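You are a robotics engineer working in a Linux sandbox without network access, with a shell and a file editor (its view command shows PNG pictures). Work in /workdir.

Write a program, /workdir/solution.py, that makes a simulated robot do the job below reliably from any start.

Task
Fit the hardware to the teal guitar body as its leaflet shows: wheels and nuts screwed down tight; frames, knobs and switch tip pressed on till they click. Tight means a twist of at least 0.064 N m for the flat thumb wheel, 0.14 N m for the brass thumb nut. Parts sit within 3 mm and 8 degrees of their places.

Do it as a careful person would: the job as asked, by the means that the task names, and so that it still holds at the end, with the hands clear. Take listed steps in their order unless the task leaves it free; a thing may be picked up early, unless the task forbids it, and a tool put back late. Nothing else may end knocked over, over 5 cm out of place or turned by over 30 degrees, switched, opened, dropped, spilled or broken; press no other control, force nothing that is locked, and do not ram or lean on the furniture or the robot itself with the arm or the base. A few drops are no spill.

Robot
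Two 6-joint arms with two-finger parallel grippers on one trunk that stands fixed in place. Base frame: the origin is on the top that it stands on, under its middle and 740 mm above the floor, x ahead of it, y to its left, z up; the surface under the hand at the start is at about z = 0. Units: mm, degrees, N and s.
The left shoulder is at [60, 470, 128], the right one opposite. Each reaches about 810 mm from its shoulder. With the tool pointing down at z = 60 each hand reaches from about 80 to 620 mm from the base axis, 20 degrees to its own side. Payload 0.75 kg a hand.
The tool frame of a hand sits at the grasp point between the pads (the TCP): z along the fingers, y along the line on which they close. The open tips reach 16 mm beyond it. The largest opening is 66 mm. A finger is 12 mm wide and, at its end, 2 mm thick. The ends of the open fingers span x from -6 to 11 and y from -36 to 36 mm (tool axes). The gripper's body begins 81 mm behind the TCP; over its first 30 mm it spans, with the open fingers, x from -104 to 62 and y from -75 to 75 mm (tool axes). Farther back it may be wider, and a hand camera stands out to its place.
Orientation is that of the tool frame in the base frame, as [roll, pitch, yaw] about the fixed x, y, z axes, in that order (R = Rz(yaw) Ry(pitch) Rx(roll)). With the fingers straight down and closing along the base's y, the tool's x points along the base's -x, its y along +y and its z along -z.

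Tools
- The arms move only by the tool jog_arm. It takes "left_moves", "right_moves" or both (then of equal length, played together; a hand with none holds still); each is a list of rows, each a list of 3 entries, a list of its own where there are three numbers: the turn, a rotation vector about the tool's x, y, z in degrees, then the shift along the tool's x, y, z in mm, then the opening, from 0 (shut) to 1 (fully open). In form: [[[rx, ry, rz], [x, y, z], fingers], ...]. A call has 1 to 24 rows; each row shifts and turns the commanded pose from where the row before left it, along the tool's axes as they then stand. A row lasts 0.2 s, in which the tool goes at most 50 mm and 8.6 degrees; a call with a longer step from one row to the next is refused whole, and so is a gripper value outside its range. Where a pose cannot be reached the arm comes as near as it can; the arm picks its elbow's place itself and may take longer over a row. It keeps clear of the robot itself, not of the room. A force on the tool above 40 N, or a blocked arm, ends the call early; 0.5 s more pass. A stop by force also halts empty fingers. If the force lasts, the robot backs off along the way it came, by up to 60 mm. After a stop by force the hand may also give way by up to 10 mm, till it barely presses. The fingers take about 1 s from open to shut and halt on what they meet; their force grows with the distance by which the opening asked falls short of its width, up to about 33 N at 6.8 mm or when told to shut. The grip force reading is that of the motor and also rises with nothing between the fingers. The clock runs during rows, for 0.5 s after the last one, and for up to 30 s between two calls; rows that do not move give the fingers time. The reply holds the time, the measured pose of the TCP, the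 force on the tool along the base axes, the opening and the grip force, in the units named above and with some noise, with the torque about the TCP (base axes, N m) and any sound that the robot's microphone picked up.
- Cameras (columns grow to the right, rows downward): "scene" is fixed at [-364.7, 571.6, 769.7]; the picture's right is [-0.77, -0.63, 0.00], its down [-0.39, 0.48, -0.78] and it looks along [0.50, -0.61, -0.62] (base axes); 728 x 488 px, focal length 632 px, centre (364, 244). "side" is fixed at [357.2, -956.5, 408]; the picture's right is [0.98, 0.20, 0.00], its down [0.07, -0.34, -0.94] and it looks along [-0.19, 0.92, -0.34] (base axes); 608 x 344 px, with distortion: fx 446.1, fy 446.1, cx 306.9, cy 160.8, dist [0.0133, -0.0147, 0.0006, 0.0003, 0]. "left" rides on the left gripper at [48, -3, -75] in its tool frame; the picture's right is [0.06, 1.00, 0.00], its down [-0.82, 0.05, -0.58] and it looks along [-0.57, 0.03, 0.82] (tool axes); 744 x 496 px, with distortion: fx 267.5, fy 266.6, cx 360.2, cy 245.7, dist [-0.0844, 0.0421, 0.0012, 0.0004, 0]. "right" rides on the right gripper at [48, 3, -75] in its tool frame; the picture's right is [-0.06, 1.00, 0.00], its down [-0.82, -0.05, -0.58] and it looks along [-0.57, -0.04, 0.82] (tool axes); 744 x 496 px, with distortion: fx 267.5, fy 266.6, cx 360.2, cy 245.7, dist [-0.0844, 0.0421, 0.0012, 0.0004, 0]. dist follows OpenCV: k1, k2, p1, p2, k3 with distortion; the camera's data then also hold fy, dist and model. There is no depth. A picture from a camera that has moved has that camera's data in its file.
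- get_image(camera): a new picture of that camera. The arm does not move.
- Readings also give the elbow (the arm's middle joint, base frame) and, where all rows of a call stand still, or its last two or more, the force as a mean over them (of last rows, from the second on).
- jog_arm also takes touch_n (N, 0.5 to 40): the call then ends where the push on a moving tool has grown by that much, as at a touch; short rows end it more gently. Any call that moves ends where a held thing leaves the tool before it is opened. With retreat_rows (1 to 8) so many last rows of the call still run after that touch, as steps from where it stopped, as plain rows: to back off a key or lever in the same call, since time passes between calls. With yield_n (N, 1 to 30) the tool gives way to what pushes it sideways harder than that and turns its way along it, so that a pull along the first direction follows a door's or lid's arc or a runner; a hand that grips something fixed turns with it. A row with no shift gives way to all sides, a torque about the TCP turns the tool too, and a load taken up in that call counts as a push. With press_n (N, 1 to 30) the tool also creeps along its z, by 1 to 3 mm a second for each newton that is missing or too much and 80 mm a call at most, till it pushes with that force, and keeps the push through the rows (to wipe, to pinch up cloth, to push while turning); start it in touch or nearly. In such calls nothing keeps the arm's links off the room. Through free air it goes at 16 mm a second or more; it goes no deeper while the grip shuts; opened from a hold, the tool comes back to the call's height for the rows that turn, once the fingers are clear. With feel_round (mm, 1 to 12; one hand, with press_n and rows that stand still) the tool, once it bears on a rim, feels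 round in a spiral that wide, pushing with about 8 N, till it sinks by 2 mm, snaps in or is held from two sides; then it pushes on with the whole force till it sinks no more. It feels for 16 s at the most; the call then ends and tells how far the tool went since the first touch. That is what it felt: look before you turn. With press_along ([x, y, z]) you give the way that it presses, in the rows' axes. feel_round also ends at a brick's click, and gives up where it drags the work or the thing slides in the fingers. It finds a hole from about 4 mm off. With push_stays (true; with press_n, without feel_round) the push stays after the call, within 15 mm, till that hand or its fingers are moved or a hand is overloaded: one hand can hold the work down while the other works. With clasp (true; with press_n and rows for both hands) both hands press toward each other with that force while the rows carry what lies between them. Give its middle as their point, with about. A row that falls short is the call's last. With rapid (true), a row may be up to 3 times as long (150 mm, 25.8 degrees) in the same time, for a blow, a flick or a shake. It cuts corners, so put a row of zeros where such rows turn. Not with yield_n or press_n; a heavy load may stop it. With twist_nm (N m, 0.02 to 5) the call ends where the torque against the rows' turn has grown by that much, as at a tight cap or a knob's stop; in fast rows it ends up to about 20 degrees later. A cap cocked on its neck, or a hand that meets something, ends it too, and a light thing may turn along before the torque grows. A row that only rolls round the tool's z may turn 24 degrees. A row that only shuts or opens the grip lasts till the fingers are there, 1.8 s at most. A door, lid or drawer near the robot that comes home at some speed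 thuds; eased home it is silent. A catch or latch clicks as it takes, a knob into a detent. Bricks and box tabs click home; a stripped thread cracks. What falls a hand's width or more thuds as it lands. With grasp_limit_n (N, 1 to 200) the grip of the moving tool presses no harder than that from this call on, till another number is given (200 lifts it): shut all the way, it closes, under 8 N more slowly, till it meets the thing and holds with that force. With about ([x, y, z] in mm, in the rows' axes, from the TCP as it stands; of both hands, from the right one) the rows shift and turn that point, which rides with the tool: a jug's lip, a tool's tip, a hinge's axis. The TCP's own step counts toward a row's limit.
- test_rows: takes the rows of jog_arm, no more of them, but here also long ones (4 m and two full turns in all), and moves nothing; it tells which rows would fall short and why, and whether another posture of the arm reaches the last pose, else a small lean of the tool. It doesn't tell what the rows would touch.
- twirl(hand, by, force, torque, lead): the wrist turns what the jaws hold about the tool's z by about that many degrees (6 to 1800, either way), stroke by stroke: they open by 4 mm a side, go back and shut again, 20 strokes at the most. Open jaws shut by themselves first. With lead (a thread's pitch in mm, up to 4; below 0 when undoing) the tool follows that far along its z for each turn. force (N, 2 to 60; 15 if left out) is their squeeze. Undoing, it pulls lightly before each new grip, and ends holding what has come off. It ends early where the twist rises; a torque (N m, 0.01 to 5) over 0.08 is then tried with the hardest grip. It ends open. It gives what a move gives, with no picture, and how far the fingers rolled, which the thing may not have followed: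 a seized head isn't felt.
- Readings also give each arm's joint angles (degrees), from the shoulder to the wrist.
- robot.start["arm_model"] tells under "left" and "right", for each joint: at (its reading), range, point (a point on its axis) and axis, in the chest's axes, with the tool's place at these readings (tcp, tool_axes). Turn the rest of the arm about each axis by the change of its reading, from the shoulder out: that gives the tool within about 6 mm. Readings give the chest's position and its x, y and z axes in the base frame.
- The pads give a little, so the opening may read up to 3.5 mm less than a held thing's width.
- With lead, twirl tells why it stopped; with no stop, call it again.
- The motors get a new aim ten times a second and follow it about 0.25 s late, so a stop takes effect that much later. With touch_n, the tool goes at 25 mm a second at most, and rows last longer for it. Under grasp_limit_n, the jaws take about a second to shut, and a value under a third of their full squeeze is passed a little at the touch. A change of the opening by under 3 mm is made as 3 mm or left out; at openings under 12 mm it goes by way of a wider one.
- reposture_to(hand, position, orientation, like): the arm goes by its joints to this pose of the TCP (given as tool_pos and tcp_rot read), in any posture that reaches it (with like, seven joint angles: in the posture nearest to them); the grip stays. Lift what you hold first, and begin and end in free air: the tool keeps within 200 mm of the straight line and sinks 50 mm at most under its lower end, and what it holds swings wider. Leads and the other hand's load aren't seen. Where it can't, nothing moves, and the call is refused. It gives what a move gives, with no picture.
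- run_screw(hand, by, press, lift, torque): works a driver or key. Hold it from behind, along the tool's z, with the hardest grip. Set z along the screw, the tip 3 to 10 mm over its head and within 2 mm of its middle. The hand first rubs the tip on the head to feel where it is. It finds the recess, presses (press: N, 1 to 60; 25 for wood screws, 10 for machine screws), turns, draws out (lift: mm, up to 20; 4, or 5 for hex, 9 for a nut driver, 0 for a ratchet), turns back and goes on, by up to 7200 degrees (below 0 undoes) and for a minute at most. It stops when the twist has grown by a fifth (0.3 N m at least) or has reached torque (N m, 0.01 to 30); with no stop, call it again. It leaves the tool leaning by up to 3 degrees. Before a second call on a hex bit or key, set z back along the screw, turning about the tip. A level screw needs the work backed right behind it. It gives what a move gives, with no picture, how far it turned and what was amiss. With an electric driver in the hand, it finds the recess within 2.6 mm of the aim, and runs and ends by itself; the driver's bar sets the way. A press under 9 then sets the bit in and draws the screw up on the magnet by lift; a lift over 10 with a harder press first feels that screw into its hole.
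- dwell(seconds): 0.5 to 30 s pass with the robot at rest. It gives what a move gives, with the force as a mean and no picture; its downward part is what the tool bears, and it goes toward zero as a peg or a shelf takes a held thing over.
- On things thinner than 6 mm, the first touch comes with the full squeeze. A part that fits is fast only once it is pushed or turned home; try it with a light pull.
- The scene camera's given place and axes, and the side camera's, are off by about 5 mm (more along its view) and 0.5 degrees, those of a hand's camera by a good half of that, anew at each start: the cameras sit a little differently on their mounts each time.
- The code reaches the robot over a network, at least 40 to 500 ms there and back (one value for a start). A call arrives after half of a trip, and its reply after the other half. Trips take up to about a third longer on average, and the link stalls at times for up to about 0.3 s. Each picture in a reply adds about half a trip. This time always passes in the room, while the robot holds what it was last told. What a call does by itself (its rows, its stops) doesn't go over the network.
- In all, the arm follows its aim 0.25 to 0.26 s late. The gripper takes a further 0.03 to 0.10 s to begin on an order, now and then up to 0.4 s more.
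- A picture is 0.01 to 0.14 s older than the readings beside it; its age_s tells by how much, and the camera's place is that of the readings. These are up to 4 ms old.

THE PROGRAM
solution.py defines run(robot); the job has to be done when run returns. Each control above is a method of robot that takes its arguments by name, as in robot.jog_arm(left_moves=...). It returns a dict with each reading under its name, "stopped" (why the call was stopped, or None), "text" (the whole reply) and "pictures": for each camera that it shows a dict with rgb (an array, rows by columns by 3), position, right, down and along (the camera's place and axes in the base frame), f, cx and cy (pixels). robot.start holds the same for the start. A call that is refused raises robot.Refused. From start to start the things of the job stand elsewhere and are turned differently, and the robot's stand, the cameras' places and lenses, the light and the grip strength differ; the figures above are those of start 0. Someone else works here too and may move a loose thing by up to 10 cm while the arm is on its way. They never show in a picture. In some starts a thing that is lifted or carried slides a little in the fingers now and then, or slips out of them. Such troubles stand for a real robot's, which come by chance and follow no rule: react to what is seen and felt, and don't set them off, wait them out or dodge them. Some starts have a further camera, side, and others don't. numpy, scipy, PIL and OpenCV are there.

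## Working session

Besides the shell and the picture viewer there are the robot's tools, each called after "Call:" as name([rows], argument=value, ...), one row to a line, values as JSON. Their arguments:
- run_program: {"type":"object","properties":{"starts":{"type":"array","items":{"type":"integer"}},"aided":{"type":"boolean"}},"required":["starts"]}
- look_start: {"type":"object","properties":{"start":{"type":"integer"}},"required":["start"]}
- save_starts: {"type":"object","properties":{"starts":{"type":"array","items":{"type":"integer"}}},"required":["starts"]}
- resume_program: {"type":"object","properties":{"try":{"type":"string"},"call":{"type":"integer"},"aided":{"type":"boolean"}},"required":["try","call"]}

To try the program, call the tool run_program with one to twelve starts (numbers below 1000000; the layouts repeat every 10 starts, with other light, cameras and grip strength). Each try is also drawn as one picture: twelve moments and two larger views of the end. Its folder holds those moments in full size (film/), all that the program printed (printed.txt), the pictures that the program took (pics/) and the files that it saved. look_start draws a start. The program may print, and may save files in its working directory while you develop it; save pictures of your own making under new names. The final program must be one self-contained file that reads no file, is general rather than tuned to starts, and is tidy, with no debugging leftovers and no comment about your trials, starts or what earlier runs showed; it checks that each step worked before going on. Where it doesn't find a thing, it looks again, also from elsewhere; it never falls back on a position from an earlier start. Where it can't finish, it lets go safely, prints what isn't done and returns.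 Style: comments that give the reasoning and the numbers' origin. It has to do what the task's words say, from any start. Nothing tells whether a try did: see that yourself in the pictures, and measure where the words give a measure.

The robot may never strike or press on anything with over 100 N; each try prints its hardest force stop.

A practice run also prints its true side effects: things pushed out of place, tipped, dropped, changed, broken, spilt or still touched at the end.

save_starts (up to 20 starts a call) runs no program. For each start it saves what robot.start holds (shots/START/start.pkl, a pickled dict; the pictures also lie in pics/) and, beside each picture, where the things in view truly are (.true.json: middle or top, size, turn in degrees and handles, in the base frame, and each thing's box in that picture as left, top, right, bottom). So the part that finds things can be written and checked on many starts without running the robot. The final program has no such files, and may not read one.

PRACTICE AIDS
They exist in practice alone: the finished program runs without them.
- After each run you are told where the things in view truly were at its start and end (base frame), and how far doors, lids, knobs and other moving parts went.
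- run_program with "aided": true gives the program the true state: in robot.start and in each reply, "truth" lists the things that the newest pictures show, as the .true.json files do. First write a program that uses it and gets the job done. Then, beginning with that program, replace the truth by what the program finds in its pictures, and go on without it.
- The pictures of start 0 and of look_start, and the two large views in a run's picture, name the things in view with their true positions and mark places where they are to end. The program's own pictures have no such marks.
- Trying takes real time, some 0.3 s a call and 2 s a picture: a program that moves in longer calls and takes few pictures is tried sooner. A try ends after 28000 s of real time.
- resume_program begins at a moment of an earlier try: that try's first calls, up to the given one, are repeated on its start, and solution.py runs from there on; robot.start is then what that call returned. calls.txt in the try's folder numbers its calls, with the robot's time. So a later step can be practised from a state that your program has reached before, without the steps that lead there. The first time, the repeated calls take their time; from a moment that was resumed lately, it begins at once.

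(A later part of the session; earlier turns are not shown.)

```bash
cd /workdir && cat src/5_arm.py
```

```text
# ---------------------------------------------------------------- arms

# Link lengths and joint ranges are those of robot.start["arm_model"], less a few degrees.
UPPER_ARM, ELBOW_OFFSET, FOREARM, HAND = 300.0, 59.55, 300.0, 199.7
JOINT_AXES = (2, 1, 1, 0, 1, 0)
JOINT_RANGES = np.array([(-170, -100, 14, -170, -100, -170), (170, 67, 174, 170, 122, 170)]) * DEG
LINKS = [np.eye(4), np.eye(4), shift(ELBOW_OFFSET, 0, UPPER_ARM) @ turn(1, -np.pi / 2),
         shift(FOREARM), np.eye(4), np.eye(4)]
FLANGE = shift(HAND) @ turn(1, np.pi / 2)
# Friction lets each joint trail its aim by about this much (measured by turning back).
FRICTION = np.array([0.28, 0.55, 0.42, 0.1, 0.1, 0.3]) * DEG
EAGERNESS = np.array([1.5, 1.5, 1.0, 0, 0, 0])
FULL_OPENING = 66.0


class Trouble(Exception):
    """A step did not work; the message says what was seen or felt."""


def between(A, B, count):
    """Poses on the straight way from A to B, without A."""
    spin = to_vector(inv(A) @ B)[3:]
    return [pose((A @ from_vector(np.r_[0, 0, 0, s * spin]))[:3, :3],
                 A[:3, 3] + s * (B[:3, 3] - A[:3, 3])) for s in np.arange(1, count + 1) / count]


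class Arm:
    """One arm with its camera.

    The motors' readings are off from the true angles by offsets, which the Survey finds.
    Poses that go in and out of this class are true ones; q holds the angles as read.
    """

    def __init__(self, robot, side):
        self.robot, self.side = robot, side
        start = robot.start
        self.shoulder = np.add(start["arm_model"][side]["point"][1], start["chest position"])
        self.offsets, self.lag = np.zeros(6), np.zeros(6)
        self.opening = FULL_OPENING
        self.take_readings(robot.dwell(seconds=0.5))
        self.mount = self.told_mount = inv(self.tool) @ Picture(self.snap()).told

    def frames(self, q):
        """The frames of the six joints, then the tool's."""
        frames = [shift(*self.shoulder)]
        for link, axis, angle in zip(LINKS, JOINT_AXES, q):
            frames.append(frames[-1] @ link @ turn(axis, angle))
        return frames[1:] + [frames[-1] @ FLANGE]

    def forward(self, q):
        return self.frames(q)[-1]

    def inverse(self, T):
        """Joint angles with the elbow up; beyond its reach the arm is stretched toward T."""
        wrist = T[:3, 3] - HAND * T[:3, 2] - self.shoulder
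        upper, bend = np.hypot(UPPER_ARM, ELBOW_OFFSET), np.arctan2(ELBOW_OFFSET, UPPER_ARM)
        d = np.clip(norm(wrist), 10, upper + FOREARM - 1e-6)
        at_shoulder = np.arccos((upper ** 2 + d ** 2 - FOREARM ** 2) / (2 * upper * d))
        at_elbow = np.arccos((upper ** 2 + FOREARM ** 2 - d ** 2) / (2 * upper * FOREARM))
        q1 = np.arctan2(wrist[1], wrist[0])
        q2 = np.arctan2(norm(wrist[:2]), wrist[2]) - at_shoulder - bend
        q3 = np.pi - at_elbow + bend
        M = inv(turn(2, q1) @ turn(1, q2 + q3 - np.pi / 2)) @ T @ inv(FLANGE)
        return np.array([q1, q2, q3, np.arctan2(M[1, 0], -M[2, 0]),
                         np.arccos(np.clip(M[0, 0], -1, 1)), np.arctan2(M[0, 1], M[0, 2])])

    def angles(self, T):
        """The readings at which the tool is truly at T."""
        return self.inverse(T) - self.offsets

    def reaches(self, T):
        q = self.angles(T)
        return bool(np.all(q > JOINT_RANGES[0]) and np.all(q < JOINT_RANGES[1]))

    @property
    def tool(self):
        return self.forward(self.q + self.offsets)

    def take_readings(self, reply):
        read = {key[len(self.side) + 1:]: value for key, value in reply.items()
                if key.startswith(self.side + "_")}
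        rotation = Rotation.from_euler("xyz", read["tcp_rot"], degrees=True).as_matrix()
        self.q = self.inverse(pose(rotation, read["tool_pos"]))
        self.width = read["width"]
        self.force = np.array(read.get("mean force", read["force"]))
        self.text, self.stopped = reply["text"], reply["stopped"]

    def rows(self, path):
        """Rows that take the readings along a path of angles, and the lag that they leave.

        A joint that turns back stands still till its aim has crossed the friction, so the
        aim is put ahead of it; only by a part for small turns, or the arm hunts to and fro.
        """
        rows, q, lag = [], self.q, self.lag
        for goal in path:
            way = goal - q
            room = np.maximum(0.8 * FRICTION - np.sign(way) * lag, 0)
            ahead = lag + np.clip(EAGERNESS * way, -room, room)
            step = to_vector(inv(self.forward(q + lag)) @ self.forward(goal + ahead))
            rows.append([list(step[3:] / DEG), list(step[:3]), self.opening / FULL_OPENING])
            q, lag = goal, ahead
        return rows, lag

    def follow(self, path, rest=1, **options):
        """Play a path of angles; True if nothing stopped the arm."""
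        path = list(path) + [path[-1] if len(path) else self.q] * rest
        for first in range(0, len(path), 24):
            piece = path[first:first + 24]
            rows, lag = self.rows(piece)
            self.take_readings(self.robot.jog_arm(**{self.side + "_moves": rows}, **options))
            self.lag = np.clip(piece[-1] + lag - self.q, -FRICTION, FRICTION)
            if self.stopped:
                return False
        return True

    def line(self, T, pace=25.0, start=None):
        """Angles along a straight way to T, pace mm a row at the most."""
        start = self.tool if start is None else start
        step = to_vector(inv(start) @ T)
        count = int(max(norm(step[:3]) / pace, norm(step[3:]) / (6 * DEG))) + 1
        return [self.angles(P) for P in between(start, T, count)]

    def swing(self, A, B):
        """Angles from A to B with all joints turning evenly, which stays within their ranges."""
        a, b = self.angles(A), self.angles(B)
        marks = [self.forward(q) for q in np.linspace(a, b, 9)]
        steps = np.array([to_vector(inv(P) @ Q) for P, Q in zip(marks, marks[1:])])
        count = 8 * max(norm(steps[:, :3], axis=1).max() / 38, norm(steps[:, 3:], axis=1).max() / (7 * DEG))
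        return list(np.linspace(a, b, int(count) + 2)[1:])

    def allows(self, poses):
        """Whether the arm can pass these poses without meeting the robot itself."""
        if not all(self.reaches(T) for T in poses):
            return False
        rows, _ = self.rows([self.angles(T) for T in poses])
        return "short" not in self.robot.test_rows(**{self.side + "_moves": rows})["text"]

    def move(self, T, pace=25.0, **options):
        return self.follow(self.line(T, pace), **options)

    def settle(self, T, tolerance=0.4, tries=5):
        """Move to T and make up for what friction left; gives the distance that remains."""
        for _ in range(tries):
            miss = to_vector(inv(self.tool) @ T)
            if norm(miss[:3]) < tolerance and norm(miss[3:]) < 0.8 * DEG:
                break
            self.move(T)
        return norm(self.tool[:3, 3] - T[:3, 3])

    def set_fingers(self, opening, **options):
        rest = 2 + int(abs(min(opening, FULL_OPENING) - self.width) / 12)
        self.opening = float(np.clip(opening, 0, FULL_OPENING))
        self.follow([], rest, **options)

    def snap(self):
        return self.robot.get_image(camera=self.side)["pictures"][self.side]

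    def look(self):
        picture = Picture(self.snap())
        picture.q = self.inverse(picture.told @ inv(self.told_mount))
        self.locate(picture)
        picture.mask_fingers(self.mount, self.width)
        return picture

    def locate(self, picture):
        picture.tool = self.forward(picture.q + self.offsets)
        picture.camera = picture.tool @ self.mount


class Survey:
    """The body's pose and both arms' joint offsets, from all pictures of the body so far."""

    # Doubts before any picture: the body lies level on its mat; the readings are some degrees off.
    BODY_DOUBT = [100, 100, 1.0, 0.05 * DEG, 0.05 * DEG, 1]
    OFFSET_DOUBT = [1.5 * DEG] * 6
    # What constant offsets leave unexplained in a picture's pose.
    SCATTER = np.diag(np.square([0.3] * 3 + [0.1 * DEG] * 3))

    def __init__(self, arms, body):
        self.arms, self.body, self.sights = arms, body, []

    def add(self, arm, picture, found):
        """Take in a fit of the body, made with the body as its pivot."""
        weight = inv(inv(found.information + 1e-6 * np.eye(6)) + self.SCATTER)
        self.sights.append((arm, picture.q, arm.mount @ inv(picture.camera) @ found.pose, weight))
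        for _ in range(2):
            self.improve()

    def improve(self):
        level = standing(*self.body[:2, 3], BODY_HEIGHT, heading(self.body))
        normal = np.diag(1 / np.r_[self.BODY_DOUBT, self.OFFSET_DOUBT * len(self.arms)] ** 2)
        gradient = normal @ np.concatenate([to_vector(inv(level) @ self.body)]
                                           + [arm.offsets for arm in self.arms])
        to_body = inv(self.body)
        for arm, q, seen, weight in self.sights:
            frames = to_body @ np.array(arm.frames(q + arm.offsets))
            axes, first = frames[range(6), :3, JOINT_AXES], 6 + 6 * self.arms.index(arm)
            J = np.zeros((6, len(normal)))
            J[:, :6] = -np.eye(6)
            J[:, first:first + 6] = np.c_[np.cross(frames[:6, :3, 3], axes), axes].T
            normal += J.T @ weight @ J
            gradient += J.T @ weight @ to_vector(frames[6] @ seen)
        step = -np.linalg.solve(normal, gradient).reshape(-1, 6)
        self.body = self.body @ from_vector(step[0])
        for arm, change in zip(self.arms, step[1:]):
            arm.offsets = arm.offsets + change
```

```bash
cd /workdir && cat dev/harness.py dev/common.py dev/x5.py tmp/ld.py tmp/show.py
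```

```text
# ================================================================ DEV ONLY
import pickle, time, traceback, os
np.set_printoptions(precision=2, suppress=True, linewidth=220)
class Spy:
    def __init__(s, robot):
        s._r = robot; s.start = robot.start; s.Refused = robot.Refused; s.log = []; s.n = 0; s.truth = {}; s.notes = open('notes.txt', 'w')
        s.take(robot.start)
    def take(s, r):
        s.last_truth = r.get('truth')
    def __getattr__(s, name):
        f = getattr(s._r, name)
        def g(**k):
            t = time.time()
            try: r = f(**k)
            except s.Refused as e:
                s.n += 1; note('REFUSED', name, e); raise
            s.n += 1
            if name == 'get_image': s.take(r)
            s.log.append((s.n, name, k, {a: b for a, b in r.items() if a != 'pictures'} if isinstance(r, dict) else r))
            if name != 'get_image':
                txt = r['text'] if isinstance(r, dict) else str(r)
                ex = [l for l in txt.split('\n') if l and not l.startswith(('left_', 'right_', 'chest', 'clock')) and 'joints allow' not in l]
                if ex or r.get('stopped'): note('  <', name, {a: b for a, b in k.items() if not a.endswith('moves')}, 'STOP:' + str(r.get('stopped')), ' | '.join(ex)[:600])
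            return r
        return g
SPY = None
def note(*a):
    print(f'[{SPY.n}]' if SPY else '', *a, file=SPY.notes if SPY else None, flush=True)
def fmt(T):
    return '(%.1f %.1f %.1f|%.1f %.1f %.1f)' % (*T[:3, 3], *Rotation.from_matrix(T[:3, :3]).as_euler('xyz', degrees=True))
def fv(T):
    v = to_vector(T); return '(%.2f %.2f %.2f|%.2f %.2f %.2f)' % (*v[:3], *(v[3:] / DEG))
def overlay(picture, items, name, zoom=2, crop=None):
    im = (255 * (picture.lens['rgb'] / 255.) ** .7).astype(np.uint8)[:, :, ::-1]
    im = cv2.resize(im, None, fx=zoom, fy=zoom, interpolation=cv2.INTER_CUBIC)
    for k, (shape, T) in enumerate(items):
        pts, _ = visible_edges(picture, shape, T, [it for j, it in enumerate(items) if j != k and hasattr(it[0], 'hides')])
        for u, v in (picture.pixels(apply(T, pts)) + .5) * zoom - .5:
            cv2.circle(im, (int(u * 8), int(v * 8)), 6, [(0, 0, 255), (255, 0, 255), (0, 255, 0), (255, 128, 0)][k % 4], -1, cv2.LINE_AA, 3)
    if crop: im = im[crop[1] * zoom:crop[3] * zoom, crop[0] * zoom:crop[2] * zoom]
    cv2.putText(im, str(name), (4, 16), 0, .55, (0, 255, 255), 1)
    if name: cv2.imwrite(f'o_{SPY.n if SPY else 0:04d}_{name}.jpg', im, [1, 88])
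    return im
KEPT = []
def keep(picture, tag='', **extra):
    KEPT.append(dict(n=SPY.n, tag=tag, data=picture.lens, camera=picture.camera, tool=getattr(picture, 'tool', None), q=getattr(picture, 'q', None), free=picture.free > .5, truth=SPY.last_truth, **extra))
def dev(main):
    def run(robot):
        global SPY
        SPY = Spy(robot); t = time.time(); c = time.process_time()
        try: main(SPY)
        except Exception: note(traceback.format_exc()); print(traceback.format_exc()[-700:])
        finally:
            note('real %.0f cpu %.0f' % (time.time() - t, time.process_time() - c))
            pickle.dump(SPY.log, open('log.pkl', 'wb')); pickle.dump(KEPT, open('kept.pkl', 'wb'))
    return run
def aim(target, yaw, distance, pitch=0):
    R = turn(2, yaw) @ turn(1, pitch) @ DOWN
    return shift(*(np.array(target) - apply(R, np.array([48, 0, -75]) + distance * np.array([-.33, 0, .944])))) @ R
def travel(arm, T, height=140):
    A = arm.tool
    up, over = shift(z=max(0, height - A[2, 3])) @ A, shift(z=max(0, height - T[2, 3])) @ T
    while not arm.reaches(up) and up[2, 3] > A[2, 3]: up = shift(z=-10) @ up
    while not arm.reaches(over) and over[2, 3] > T[2, 3]: over = shift(z=-10) @ over
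    arm.follow(arm.line(up, 35) + arm.swing(up, over) + arm.line(T, 35, over))
def home(arm): travel(arm, standing(300, 400 * np.sign(arm.shoulder[1]), 200) @ DOWN)
def setup(robot, sides=('right', 'left')):
    arms = [Arm(robot, s) for s in ('left', 'right')]
    for arm in arms:
        arm.mount, sup = find_mount(robot.start['pictures'][arm.side], arm.told_mount, arm.width); note(arm.side, sup, fv(inv(arm.told_mount) @ arm.mount))
        home(arm)
    S = Survey(arms, search_body(Picture(robot.start['pictures']['scene'])))
    for arm, sg in ((arms[1], 1), (arms[0], -1)):
        if arm.side not in sides: continue
        V = [((0, -40), 45, 260), ((0, -70), 100, 200), ((-70, -60), 0, 170), ((30, -60), 60, 150), ((-80, -90), 130, 150)] if sg > 0 else [((0, 110), 45, 260), ((0, 90), 100, 200), ((-60, 110), 0, 170), ((50, 120), 60, 150), ((-60, 100), 130, 150)]
        for i, (at, yaw, d) in enumerate(V):
            T = aim(apply(S.body, (*at, 0)), sg * yaw * DEG, d)
            if not arm.reaches(T): note('skip'); continue
            travel(arm, T, 0)
            pic = arm.look(); keep(pic, 'body')
            B = search_body(pic) if i == 0 else S.body
            f = fit([pic], BODY, B, [10, 10, 10, .07, .07, .07], reaches=(16, 12, 8, 5, 3, 2, 1.5), prior=S.body)
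            note(arm.side, i, fv(inv(S.body) @ f.pose), round(f.support, 2), f.count)
            if f.support > .75: S.add(arm, pic, f)
        note('    ', fmt(S.body), arm.offsets / DEG)
        home(arm)
    return arms, S
def truths(robot):
    T = {}
    for t in robot.start['truth']: T.setdefault(t['name'], []).append(standing(*t['centre'][:2], t['foot_top_z'][0], t['yaw'] * DEG))
    return T
PAD = 16.2
def crop(p, items, at, r, name, size=420):
    uv = p.pixels(np.array([at]))[0]; z = size / 2 / r
    M = np.array([[z, 0, z * (r - uv[0])], [0, z, z * (r - uv[1])]])
    im = cv2.warpAffine((255 * (p.lens['rgb'] / 255) ** .7).astype(np.uint8)[:, :, ::-1], M, (size, size), flags=cv2.INTER_CUBIC)
    for k, (shape, T) in enumerate(items):
        pts, _ = visible_edges(p, shape, T, [it for j, it in enumerate(items) if j != k])
        for u, v in p.pixels(apply(T, pts)) @ M[:, :2].T + M[:, 2]: cv2.circle(im, (int(u * 8), int(v * 8)), 7, [(0, 0, 255), (255, 0, 255), (0, 255, 0)][k % 3], -1, cv2.LINE_AA, 3)
    cv2.putText(im, f'{SPY.n} {name}', (3, 14), 0, .5, (0, 255, 255), 1); cv2.imwrite(f'c_{SPY.n:04d}.png', im)
def find(arm, shape, P, yaw_doubt, half=7):
    pic = arm.look()
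    c = search(pic, shape, [P], grid((half, .7), (half, .7), (0, 1)))
    f = max((fit([pic], shape, T, [5, 5, 1.5, .01, .01, yaw_doubt]) for T in c), key=lambda f: f.support)
    note('find', fmt(f.pose), round(f.support, 2), f.count); keep(pic, 'find', P=f.pose); crop(pic, [(shape, f.pose)], f.pose[:3, 3], 110, 'find')
    return f.pose
def state(arm, tag, ref=None):
    note(tag, fmt(arm.tool) if ref is None else fv(inv(ref[0]) @ arm.tool @ ref[1]), 'w', arm.width, 'F', arm.force)
def pick(arm, shape, P, G, width, yaw_doubt=1e-4, **k):
    arm.opening = min(66, width + 14)
    travel(arm, shift(z=45) @ P @ G)
    P = find(arm, shape, P, yaw_doubt)
    arm.move(shift(z=18) @ P @ G); arm.settle(shift(z=15) @ P @ G, .8, 3)
    P = find(arm, shape, P, yaw_doubt, 2)
    arm.move(shift(z=3) @ P @ G, 8); note('settle', arm.settle(P @ G, .5, 4)); state(arm, 'at grasp', (P @ G, np.eye(4)))
    arm.set_fingers(0, **k); state(arm, 'closed', (P @ G, np.eye(4)))
    grip = inv(arm.tool) @ P
    arm.move(shift(z=25) @ arm.tool, 8); state(arm, 'lifted')
    return grip
def in_hand(arm, pic, shape, grip, spread):
    f = fit([pic], shape, pic.tool @ grip, spread)
    g = inv(pic.tool) @ f.pose
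    note('in hand', fv(inv(grip) @ g), round(f.support, 2), f.count)
    return g
def align(arm, S, shape, grip, place, gap, spread, others=(), n=2):
    B = S.body
    travel(arm, shift(z=gap + 12) @ B @ place @ inv(grip))
    arm.move(shift(z=gap + 4) @ B @ place @ inv(grip), 8)
    g0 = grip
    for i in range(n):
        pic = arm.look(); grip = in_hand(arm, pic, shape, g0, spread)
        f = fit([pic], BODY, B, [2, 2, 2, .01, .01, .01], [(shape, pic.tool @ grip)] + [(s, B @ p) for s, p in others], reaches=(5, 3, 2, 1.5))
        note('body', fv(inv(B @ place) @ f.pose @ place), round(f.support, 2), f.count, ' part rel', fv(inv(f.pose @ place) @ pic.tool @ grip), 'moved', fv(inv(arm.tool) @ pic.tool))
        keep(pic, 'align', P=pic.tool @ grip, B=f.pose); crop(pic, [(shape, pic.tool @ grip), (BODY, f.pose)], (pic.tool @ grip)[:3, 3], 110, 'align')
        B = f.pose
        note('settle', arm.settle(shift(z=gap) @ B @ place @ inv(grip), .35, 5))
    return B @ place, grip
def snapshot(arm, at, name, r=110):
    pic = arm.look(); keep(pic, name); crop(pic, [], at, r, name)
def main(robot):
    (L, R), S = setup(robot, ['right'])
    T = truths(robot)
    for i in (0, 1):
        P = standing(*T['flat thumb wheel'][i][:3, 3], 20 * DEG)
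        G = shift(x=0.5, z=PAD + 0.3) @ DOWN
        grip = pick(R, WHEEL, P, G, 19)
        place = standing(*BRIDGE_POSTS[i], BRIDGE_POST.top, 50 * DEG)
        X, grip = align(R, S, WHEEL, grip, place, 3, [1, 1, .7, .02, .02, 1e-4])
        ref = X, grip
        state(R, 'hover', ref)
        if i == 0:
            R.move(shift(z=-10) @ R.tool, 2, touch_n=4); state(R, 'touch', ref); snapshot(R, X[:3, 3], 'touch')
        R.follow([], 10, press_n=5, feel_round=3); state(R, 'feel', ref); snapshot(R, X[:3, 3], 'feel')
        for k in range(3):
            r = robot.twirl(hand='right', by=720, force=20, torque=0.09, lead=0.8 if i == 0 else 2.0); R.take_readings(r); R.lag *= 0; state(R, 'twirl', ref); snapshot(R, X[:3, 3], 'twirl')
        R.set_fingers(30); R.move(shift(z=40) @ R.tool, 10); snapshot(R, X[:3, 3], 'after')
    home(R)
run = dev(main)
import pickle,glob,sys,time,os
os.chdir('/workdir')
for f in sorted(glob.glob('src/[0-9]*.py')): exec(compile(open(f).read(),f,'exec'))
exec(open('dev/harness.py').read())
class FakeRobot:
    def __init__(s,n=0): s.start=pickle.load(open(f'shots/{n}/start.pkl','rb'))
def log(run): return pickle.load(open(glob.glob(f'runs/{run}*/log.pkl')[0],'rb'))
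def kept(run): return pickle.load(open(glob.glob(f'runs/{run}*/kept.pkl')[0],'rb'))
def picof(k):
    p=Picture(k['data'],k['camera']);p.free=k['free'].astype(np.float32);p.tool=k['tool'];p.q=k['q'];return p
def mont(ims, cols, name='tmp/a.png'):
    h=max(i.shape[0] for i in ims); ww=max(i.shape[1] for i in ims)
    M=np.zeros(((len(ims)+cols-1)//cols*h,cols*ww,3),np.uint8)
    for k,i in enumerate(ims): M[k//cols*h:k//cols*h+i.shape[0],k%cols*ww:k%cols*ww+i.shape[1]]=i
    cv2.imwrite(name,M)
FakeRobot.dwell=lambda s,**k:s.start
FakeRobot.get_image=lambda s,**k:s.start
import sys,glob,cv2,numpy as np
run=glob.glob(f'/workdir/runs/{sys.argv[1]}*')[0];lo,hi=(int(a) for a in (sys.argv[2:4] if len(sys.argv)>3 else (0,9999)))
fs=[f for f in sorted(glob.glob(run+'/c_*.png')) if lo<=int(f.split('c_')[-1][:4])<=hi][:30]
ims=[cv2.imread(f) for f in fs];cols=4 if len(ims)<=12 else 5
h=max(i.shape[0] for i in ims);w=max(i.shape[1] for i in ims);M=np.zeros(((len(ims)+cols-1)//cols*h,cols*w,3),np.uint8)
for k,i in enumerate(ims): M[k//cols*h:k//cols*h+i.shape[0],k%cols*w:k%cols*w+i.shape[1]]=i
cv2.imwrite('/workdir/tmp/a.png',M)
```

View /workdir/start0/pics/000_scene.png

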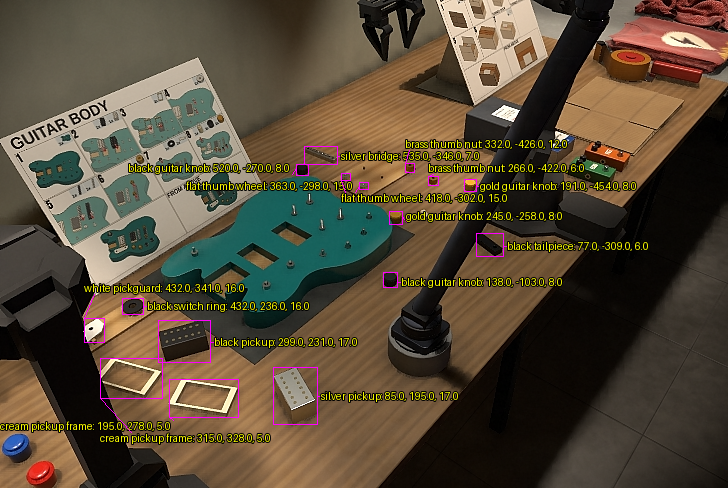

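```bash
cd /workdir && cat runs/011_start0/notes.txt | cut -c1-420 | tail -62; ls runs/011_start0 | head -30; cat runs/011_start0/printed.txt | tail -30
```

```text
[4] left 0.9507042253521126 (1.21 2.25 -0.29|0.17 0.16 -0.04)
[5] right 0.9791666666666666 (-1.44 -1.32 -1.08|-0.01 -0.07 -0.06)
[8] right 0 (-1.44 20.74 1.57|1.91 1.24 -3.84) 0.97 581
[10] right 1 (1.01 0.56 -0.02|0.04 0.16 -0.03) 0.96 683
[12] right 2 (-1.06 0.02 0.34|-0.01 -0.29 0.03) 0.96 534
[14] right 3 (0.03 -0.37 1.01|0.09 -0.03 0.03) 0.99 434
[16] right 4 (0.63 0.54 -0.92|-0.18 0.13 0.02) 0.96 322
[16]      (340.5 -65.6 41.4|0.0 -0.0 -0.3) [ 0.   -0.69  1.01 -2.18  0.37 -1.07]
[19] find (358.5 -306.2 12.6|-0.0 -0.1 20.0) 0.83 70
[24] find (358.4 -306.3 12.8|-0.1 -0.1 20.0) 0.9 71
[29] settle 2.85055946917557
[29] at grasp (1.94 0.78 1.94|0.02 0.31 0.27) w 33.0 F [-0.2  1.2 -3. ]
[30] closed (1.47 0.61 1.64|0.02 0.22 0.16) w 16.7 F [-0.38 -0.04 -0.62]
[31] lifted (356.7 -305.7 50.9|180.0 -0.6 -159.8) w 16.7 F [-0.4  0.  -3.5]
[34] in hand (0.54 0.43 0.08|-0.04 0.29 0.00) 1.0 44
[34] body (-0.47 -0.46 0.37|-0.03 -0.11 -0.01) 0.96 301  part rel (0.92 1.24 6.80|-0.40 0.24 0.68) moved (0.24 -0.67 0.13|0.00 0.02 -0.07)
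[39] settle 1.533383609906355
[40] in hand (0.55 0.37 0.00|-0.15 0.16 0.00) 0.98 45
[40] body (-0.07 0.32 0.02|0.05 -0.03 0.00) 0.96 290  part rel (-0.90 -0.34 1.54|-0.12 0.13 -0.01) moved (0.16 -0.22 0.06|-0.03 0.04 -0.05)
[43] settle 0.27057545900808816
[43] hover (-0.06 0.26 3.15|0.16 0.00 0.24) w 16.7 F [-0.1 -1.  -2.4]
[44]   < jog_arm {'touch_n': 4} STOP:stopped in row 6 (right hand): the force on the tool changed by as much as was asked; the commanded pose now lies on the row's line, as far along as the tool got stopped in row 6 (right hand): the force on the tool changed by as much as was asked; the commanded pose now lies on the row's line, as far along as the tool got
[44] touch (2.22 0.14 0.56|0.15 -0.70 0.08) w 16.7 F [2.2 1.9 2.5]
[46]   < jog_arm {'press_n': 5, 'feel_round': 3} STOP:stopped in row 10 (right hand): it sank and bears again, or is held from two sides; the commanded pose is now the measured one the right tool went since the first touch: [-2.3, -3.2, -16.3] | stopped in row 10 (right hand): it sank and bears again, or is held from two sides; the commanded pose is now the measured one
[46] feel (-0.45 0.13 -15.74|0.58 -1.99 0.36) w 16.7 F [0.8  1.83 6.18]
[48]   < twirl {'hand': 'right', 'by': 720, 'force': 20, 'torque': 0.09, 'lead': 0.8} STOP:the twist at the wrist rose to the torque asked for fingers rolled: 22.0 | strokes: 2 | stopped: the twist at the wrist rose to the torque asked for
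[48] twirl (0.53 0.41 -15.68|1.13 -2.23 -20.53) w 26.9 F [1.14 1.64 0.52]
[50]   < twirl {'hand': 'right', 'by': 720, 'force': 20, 'torque': 0.09, 'lead': 0.8} STOP:the twist at the wrist rose to the torque asked for fingers rolled: 31.0 | strokes: 2 | stopped: the twist at the wrist rose to the torque asked for
[50] twirl (-0.12 0.12 -16.09|0.83 -2.26 8.18) w 27.9 F [0.79 1.28 0.41]
[52]   < twirl {'hand': 'right', 'by': 720, 'force': 20, 'torque': 0.09, 'lead': 0.8} STOP:the twist at the wrist rose to the torque asked for fingers rolled: 216.0 | strokes: 5 | stopped: the twist at the wrist rose to the torque asked for
[52] twirl (6.49 3.49 -16.61|0.34 -2.12 27.02) w 66.0 F [-0.76 -0.5   0.04]
[58] find (413.8 -310.2 12.6|-0.0 -0.1 20.0) 0.86 69
[63] find (413.2 -310.4 13.0|-0.0 -0.1 20.0) 0.94 71
[68] settle 1.1634717672481751
[68] at grasp (0.54 0.09 1.03|0.02 0.17 -0.12) w 33.0 F [ 4.7  2.7 -0.8]
[69] closed (0.68 0.04 1.04|-0.08 0.17 -0.02) w 16.5 F [ 5.04  2.36 -0.35]
[70] lifted (412.3 -310.8 51.0|-180.0 -0.5 -159.9) w 16.5 F [ 0.5  1.  -4.2]
[73] in hand (0.27 -0.07 0.10|0.03 0.10 0.00) 0.95 42
[73] body (-0.40 -0.04 0.83|-0.04 -0.09 0.05) 0.88 212  part rel (-0.11 -0.02 5.33|-0.17 0.18 0.15) moved (0.13 -0.18 0.00|-0.02 0.06 -0.06)
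[78] settle 2.220889731019966
[79] in hand (0.25 -0.10 0.12|0.10 -0.03 -0.00) 0.9 42
[79] body (-0.14 -0.00 0.01|-0.01 -0.03 0.02) 0.88 198  part rel (-1.23 -0.58 1.28|0.12 0.40 0.08) moved (-0.08 -0.22 -0.04|-0.03 0.06 0.01)
[84] settle 0.9172772029293175
[84] hover (0.17 0.51 3.73|-0.12 -0.18 -0.11) w 16.5 F [4.9 5.6 1.1]
[85]   < jog_arm {'press_n': 5, 'feel_round': 3} STOP:stopped in row 10 (right hand): it sank and bears again, or is held from two sides; the commanded pose is now the measured one the right tool went since the first touch: [-0.7, -1.4, -16.3] | stopped in row 10 (right hand): it sank and bears again, or is held from two sides; the commanded pose is now the measured one
[85] feel (-0.27 0.22 -15.53|0.01 -0.78 -0.06) w 16.5 F [1.58 1.39 5.38]
[87]   < twirl {'hand': 'right', 'by': 720, 'force': 20, 'torque': 0.09, 'lead': 2.0} STOP:the twist at the wrist rose to the torque asked for fingers rolled: 177.0 | strokes: 4 | stopped: the twist at the wrist rose to the torque asked for
[87] twirl (-0.22 0.32 -13.81|-0.01 -0.22 4.40) w 66.0 F [ 0.06  0.1  -0.03]
[89]   < twirl {'hand': 'right', 'by': 720, 'force': 20, 'torque': 0.09, 'lead': 2.0} STOP:None fingers rolled: 162.0 | strokes: 4
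[89] twirl (2.87 -1.12 -20.54|-1.80 2.18 -177.01) w 65.6 F [-0.04  0.66  0.88]
[91]   < twirl {'hand': 'right', 'by': 720, 'force': 20, 'torque': 0.09, 'lead': 2.0} STOP:None fingers rolled: 62.0 | strokes: 2
[91] twirl (1.56 3.27 -20.13|-1.13 2.30 -136.37) w 66.0 F [-2.08 -1.26  2.51]
[96] real 130 cpu 2
c_0019.png
c_0024.png
c_0034.png
c_0040.png
c_0045.png
c_0047.png
c_0049.png
c_0051.png
c_0053.png
c_0056.png
c_0058.png
c_0063.png
c_0073.png
c_0079.png
c_0086.png
c_0088.png
c_0090.png
c_0092.png
c_0095.png
calls.txt
film
film.png
kept.pkl
log.pkl
notes.txt
pics
printed.txt
solution.py
```

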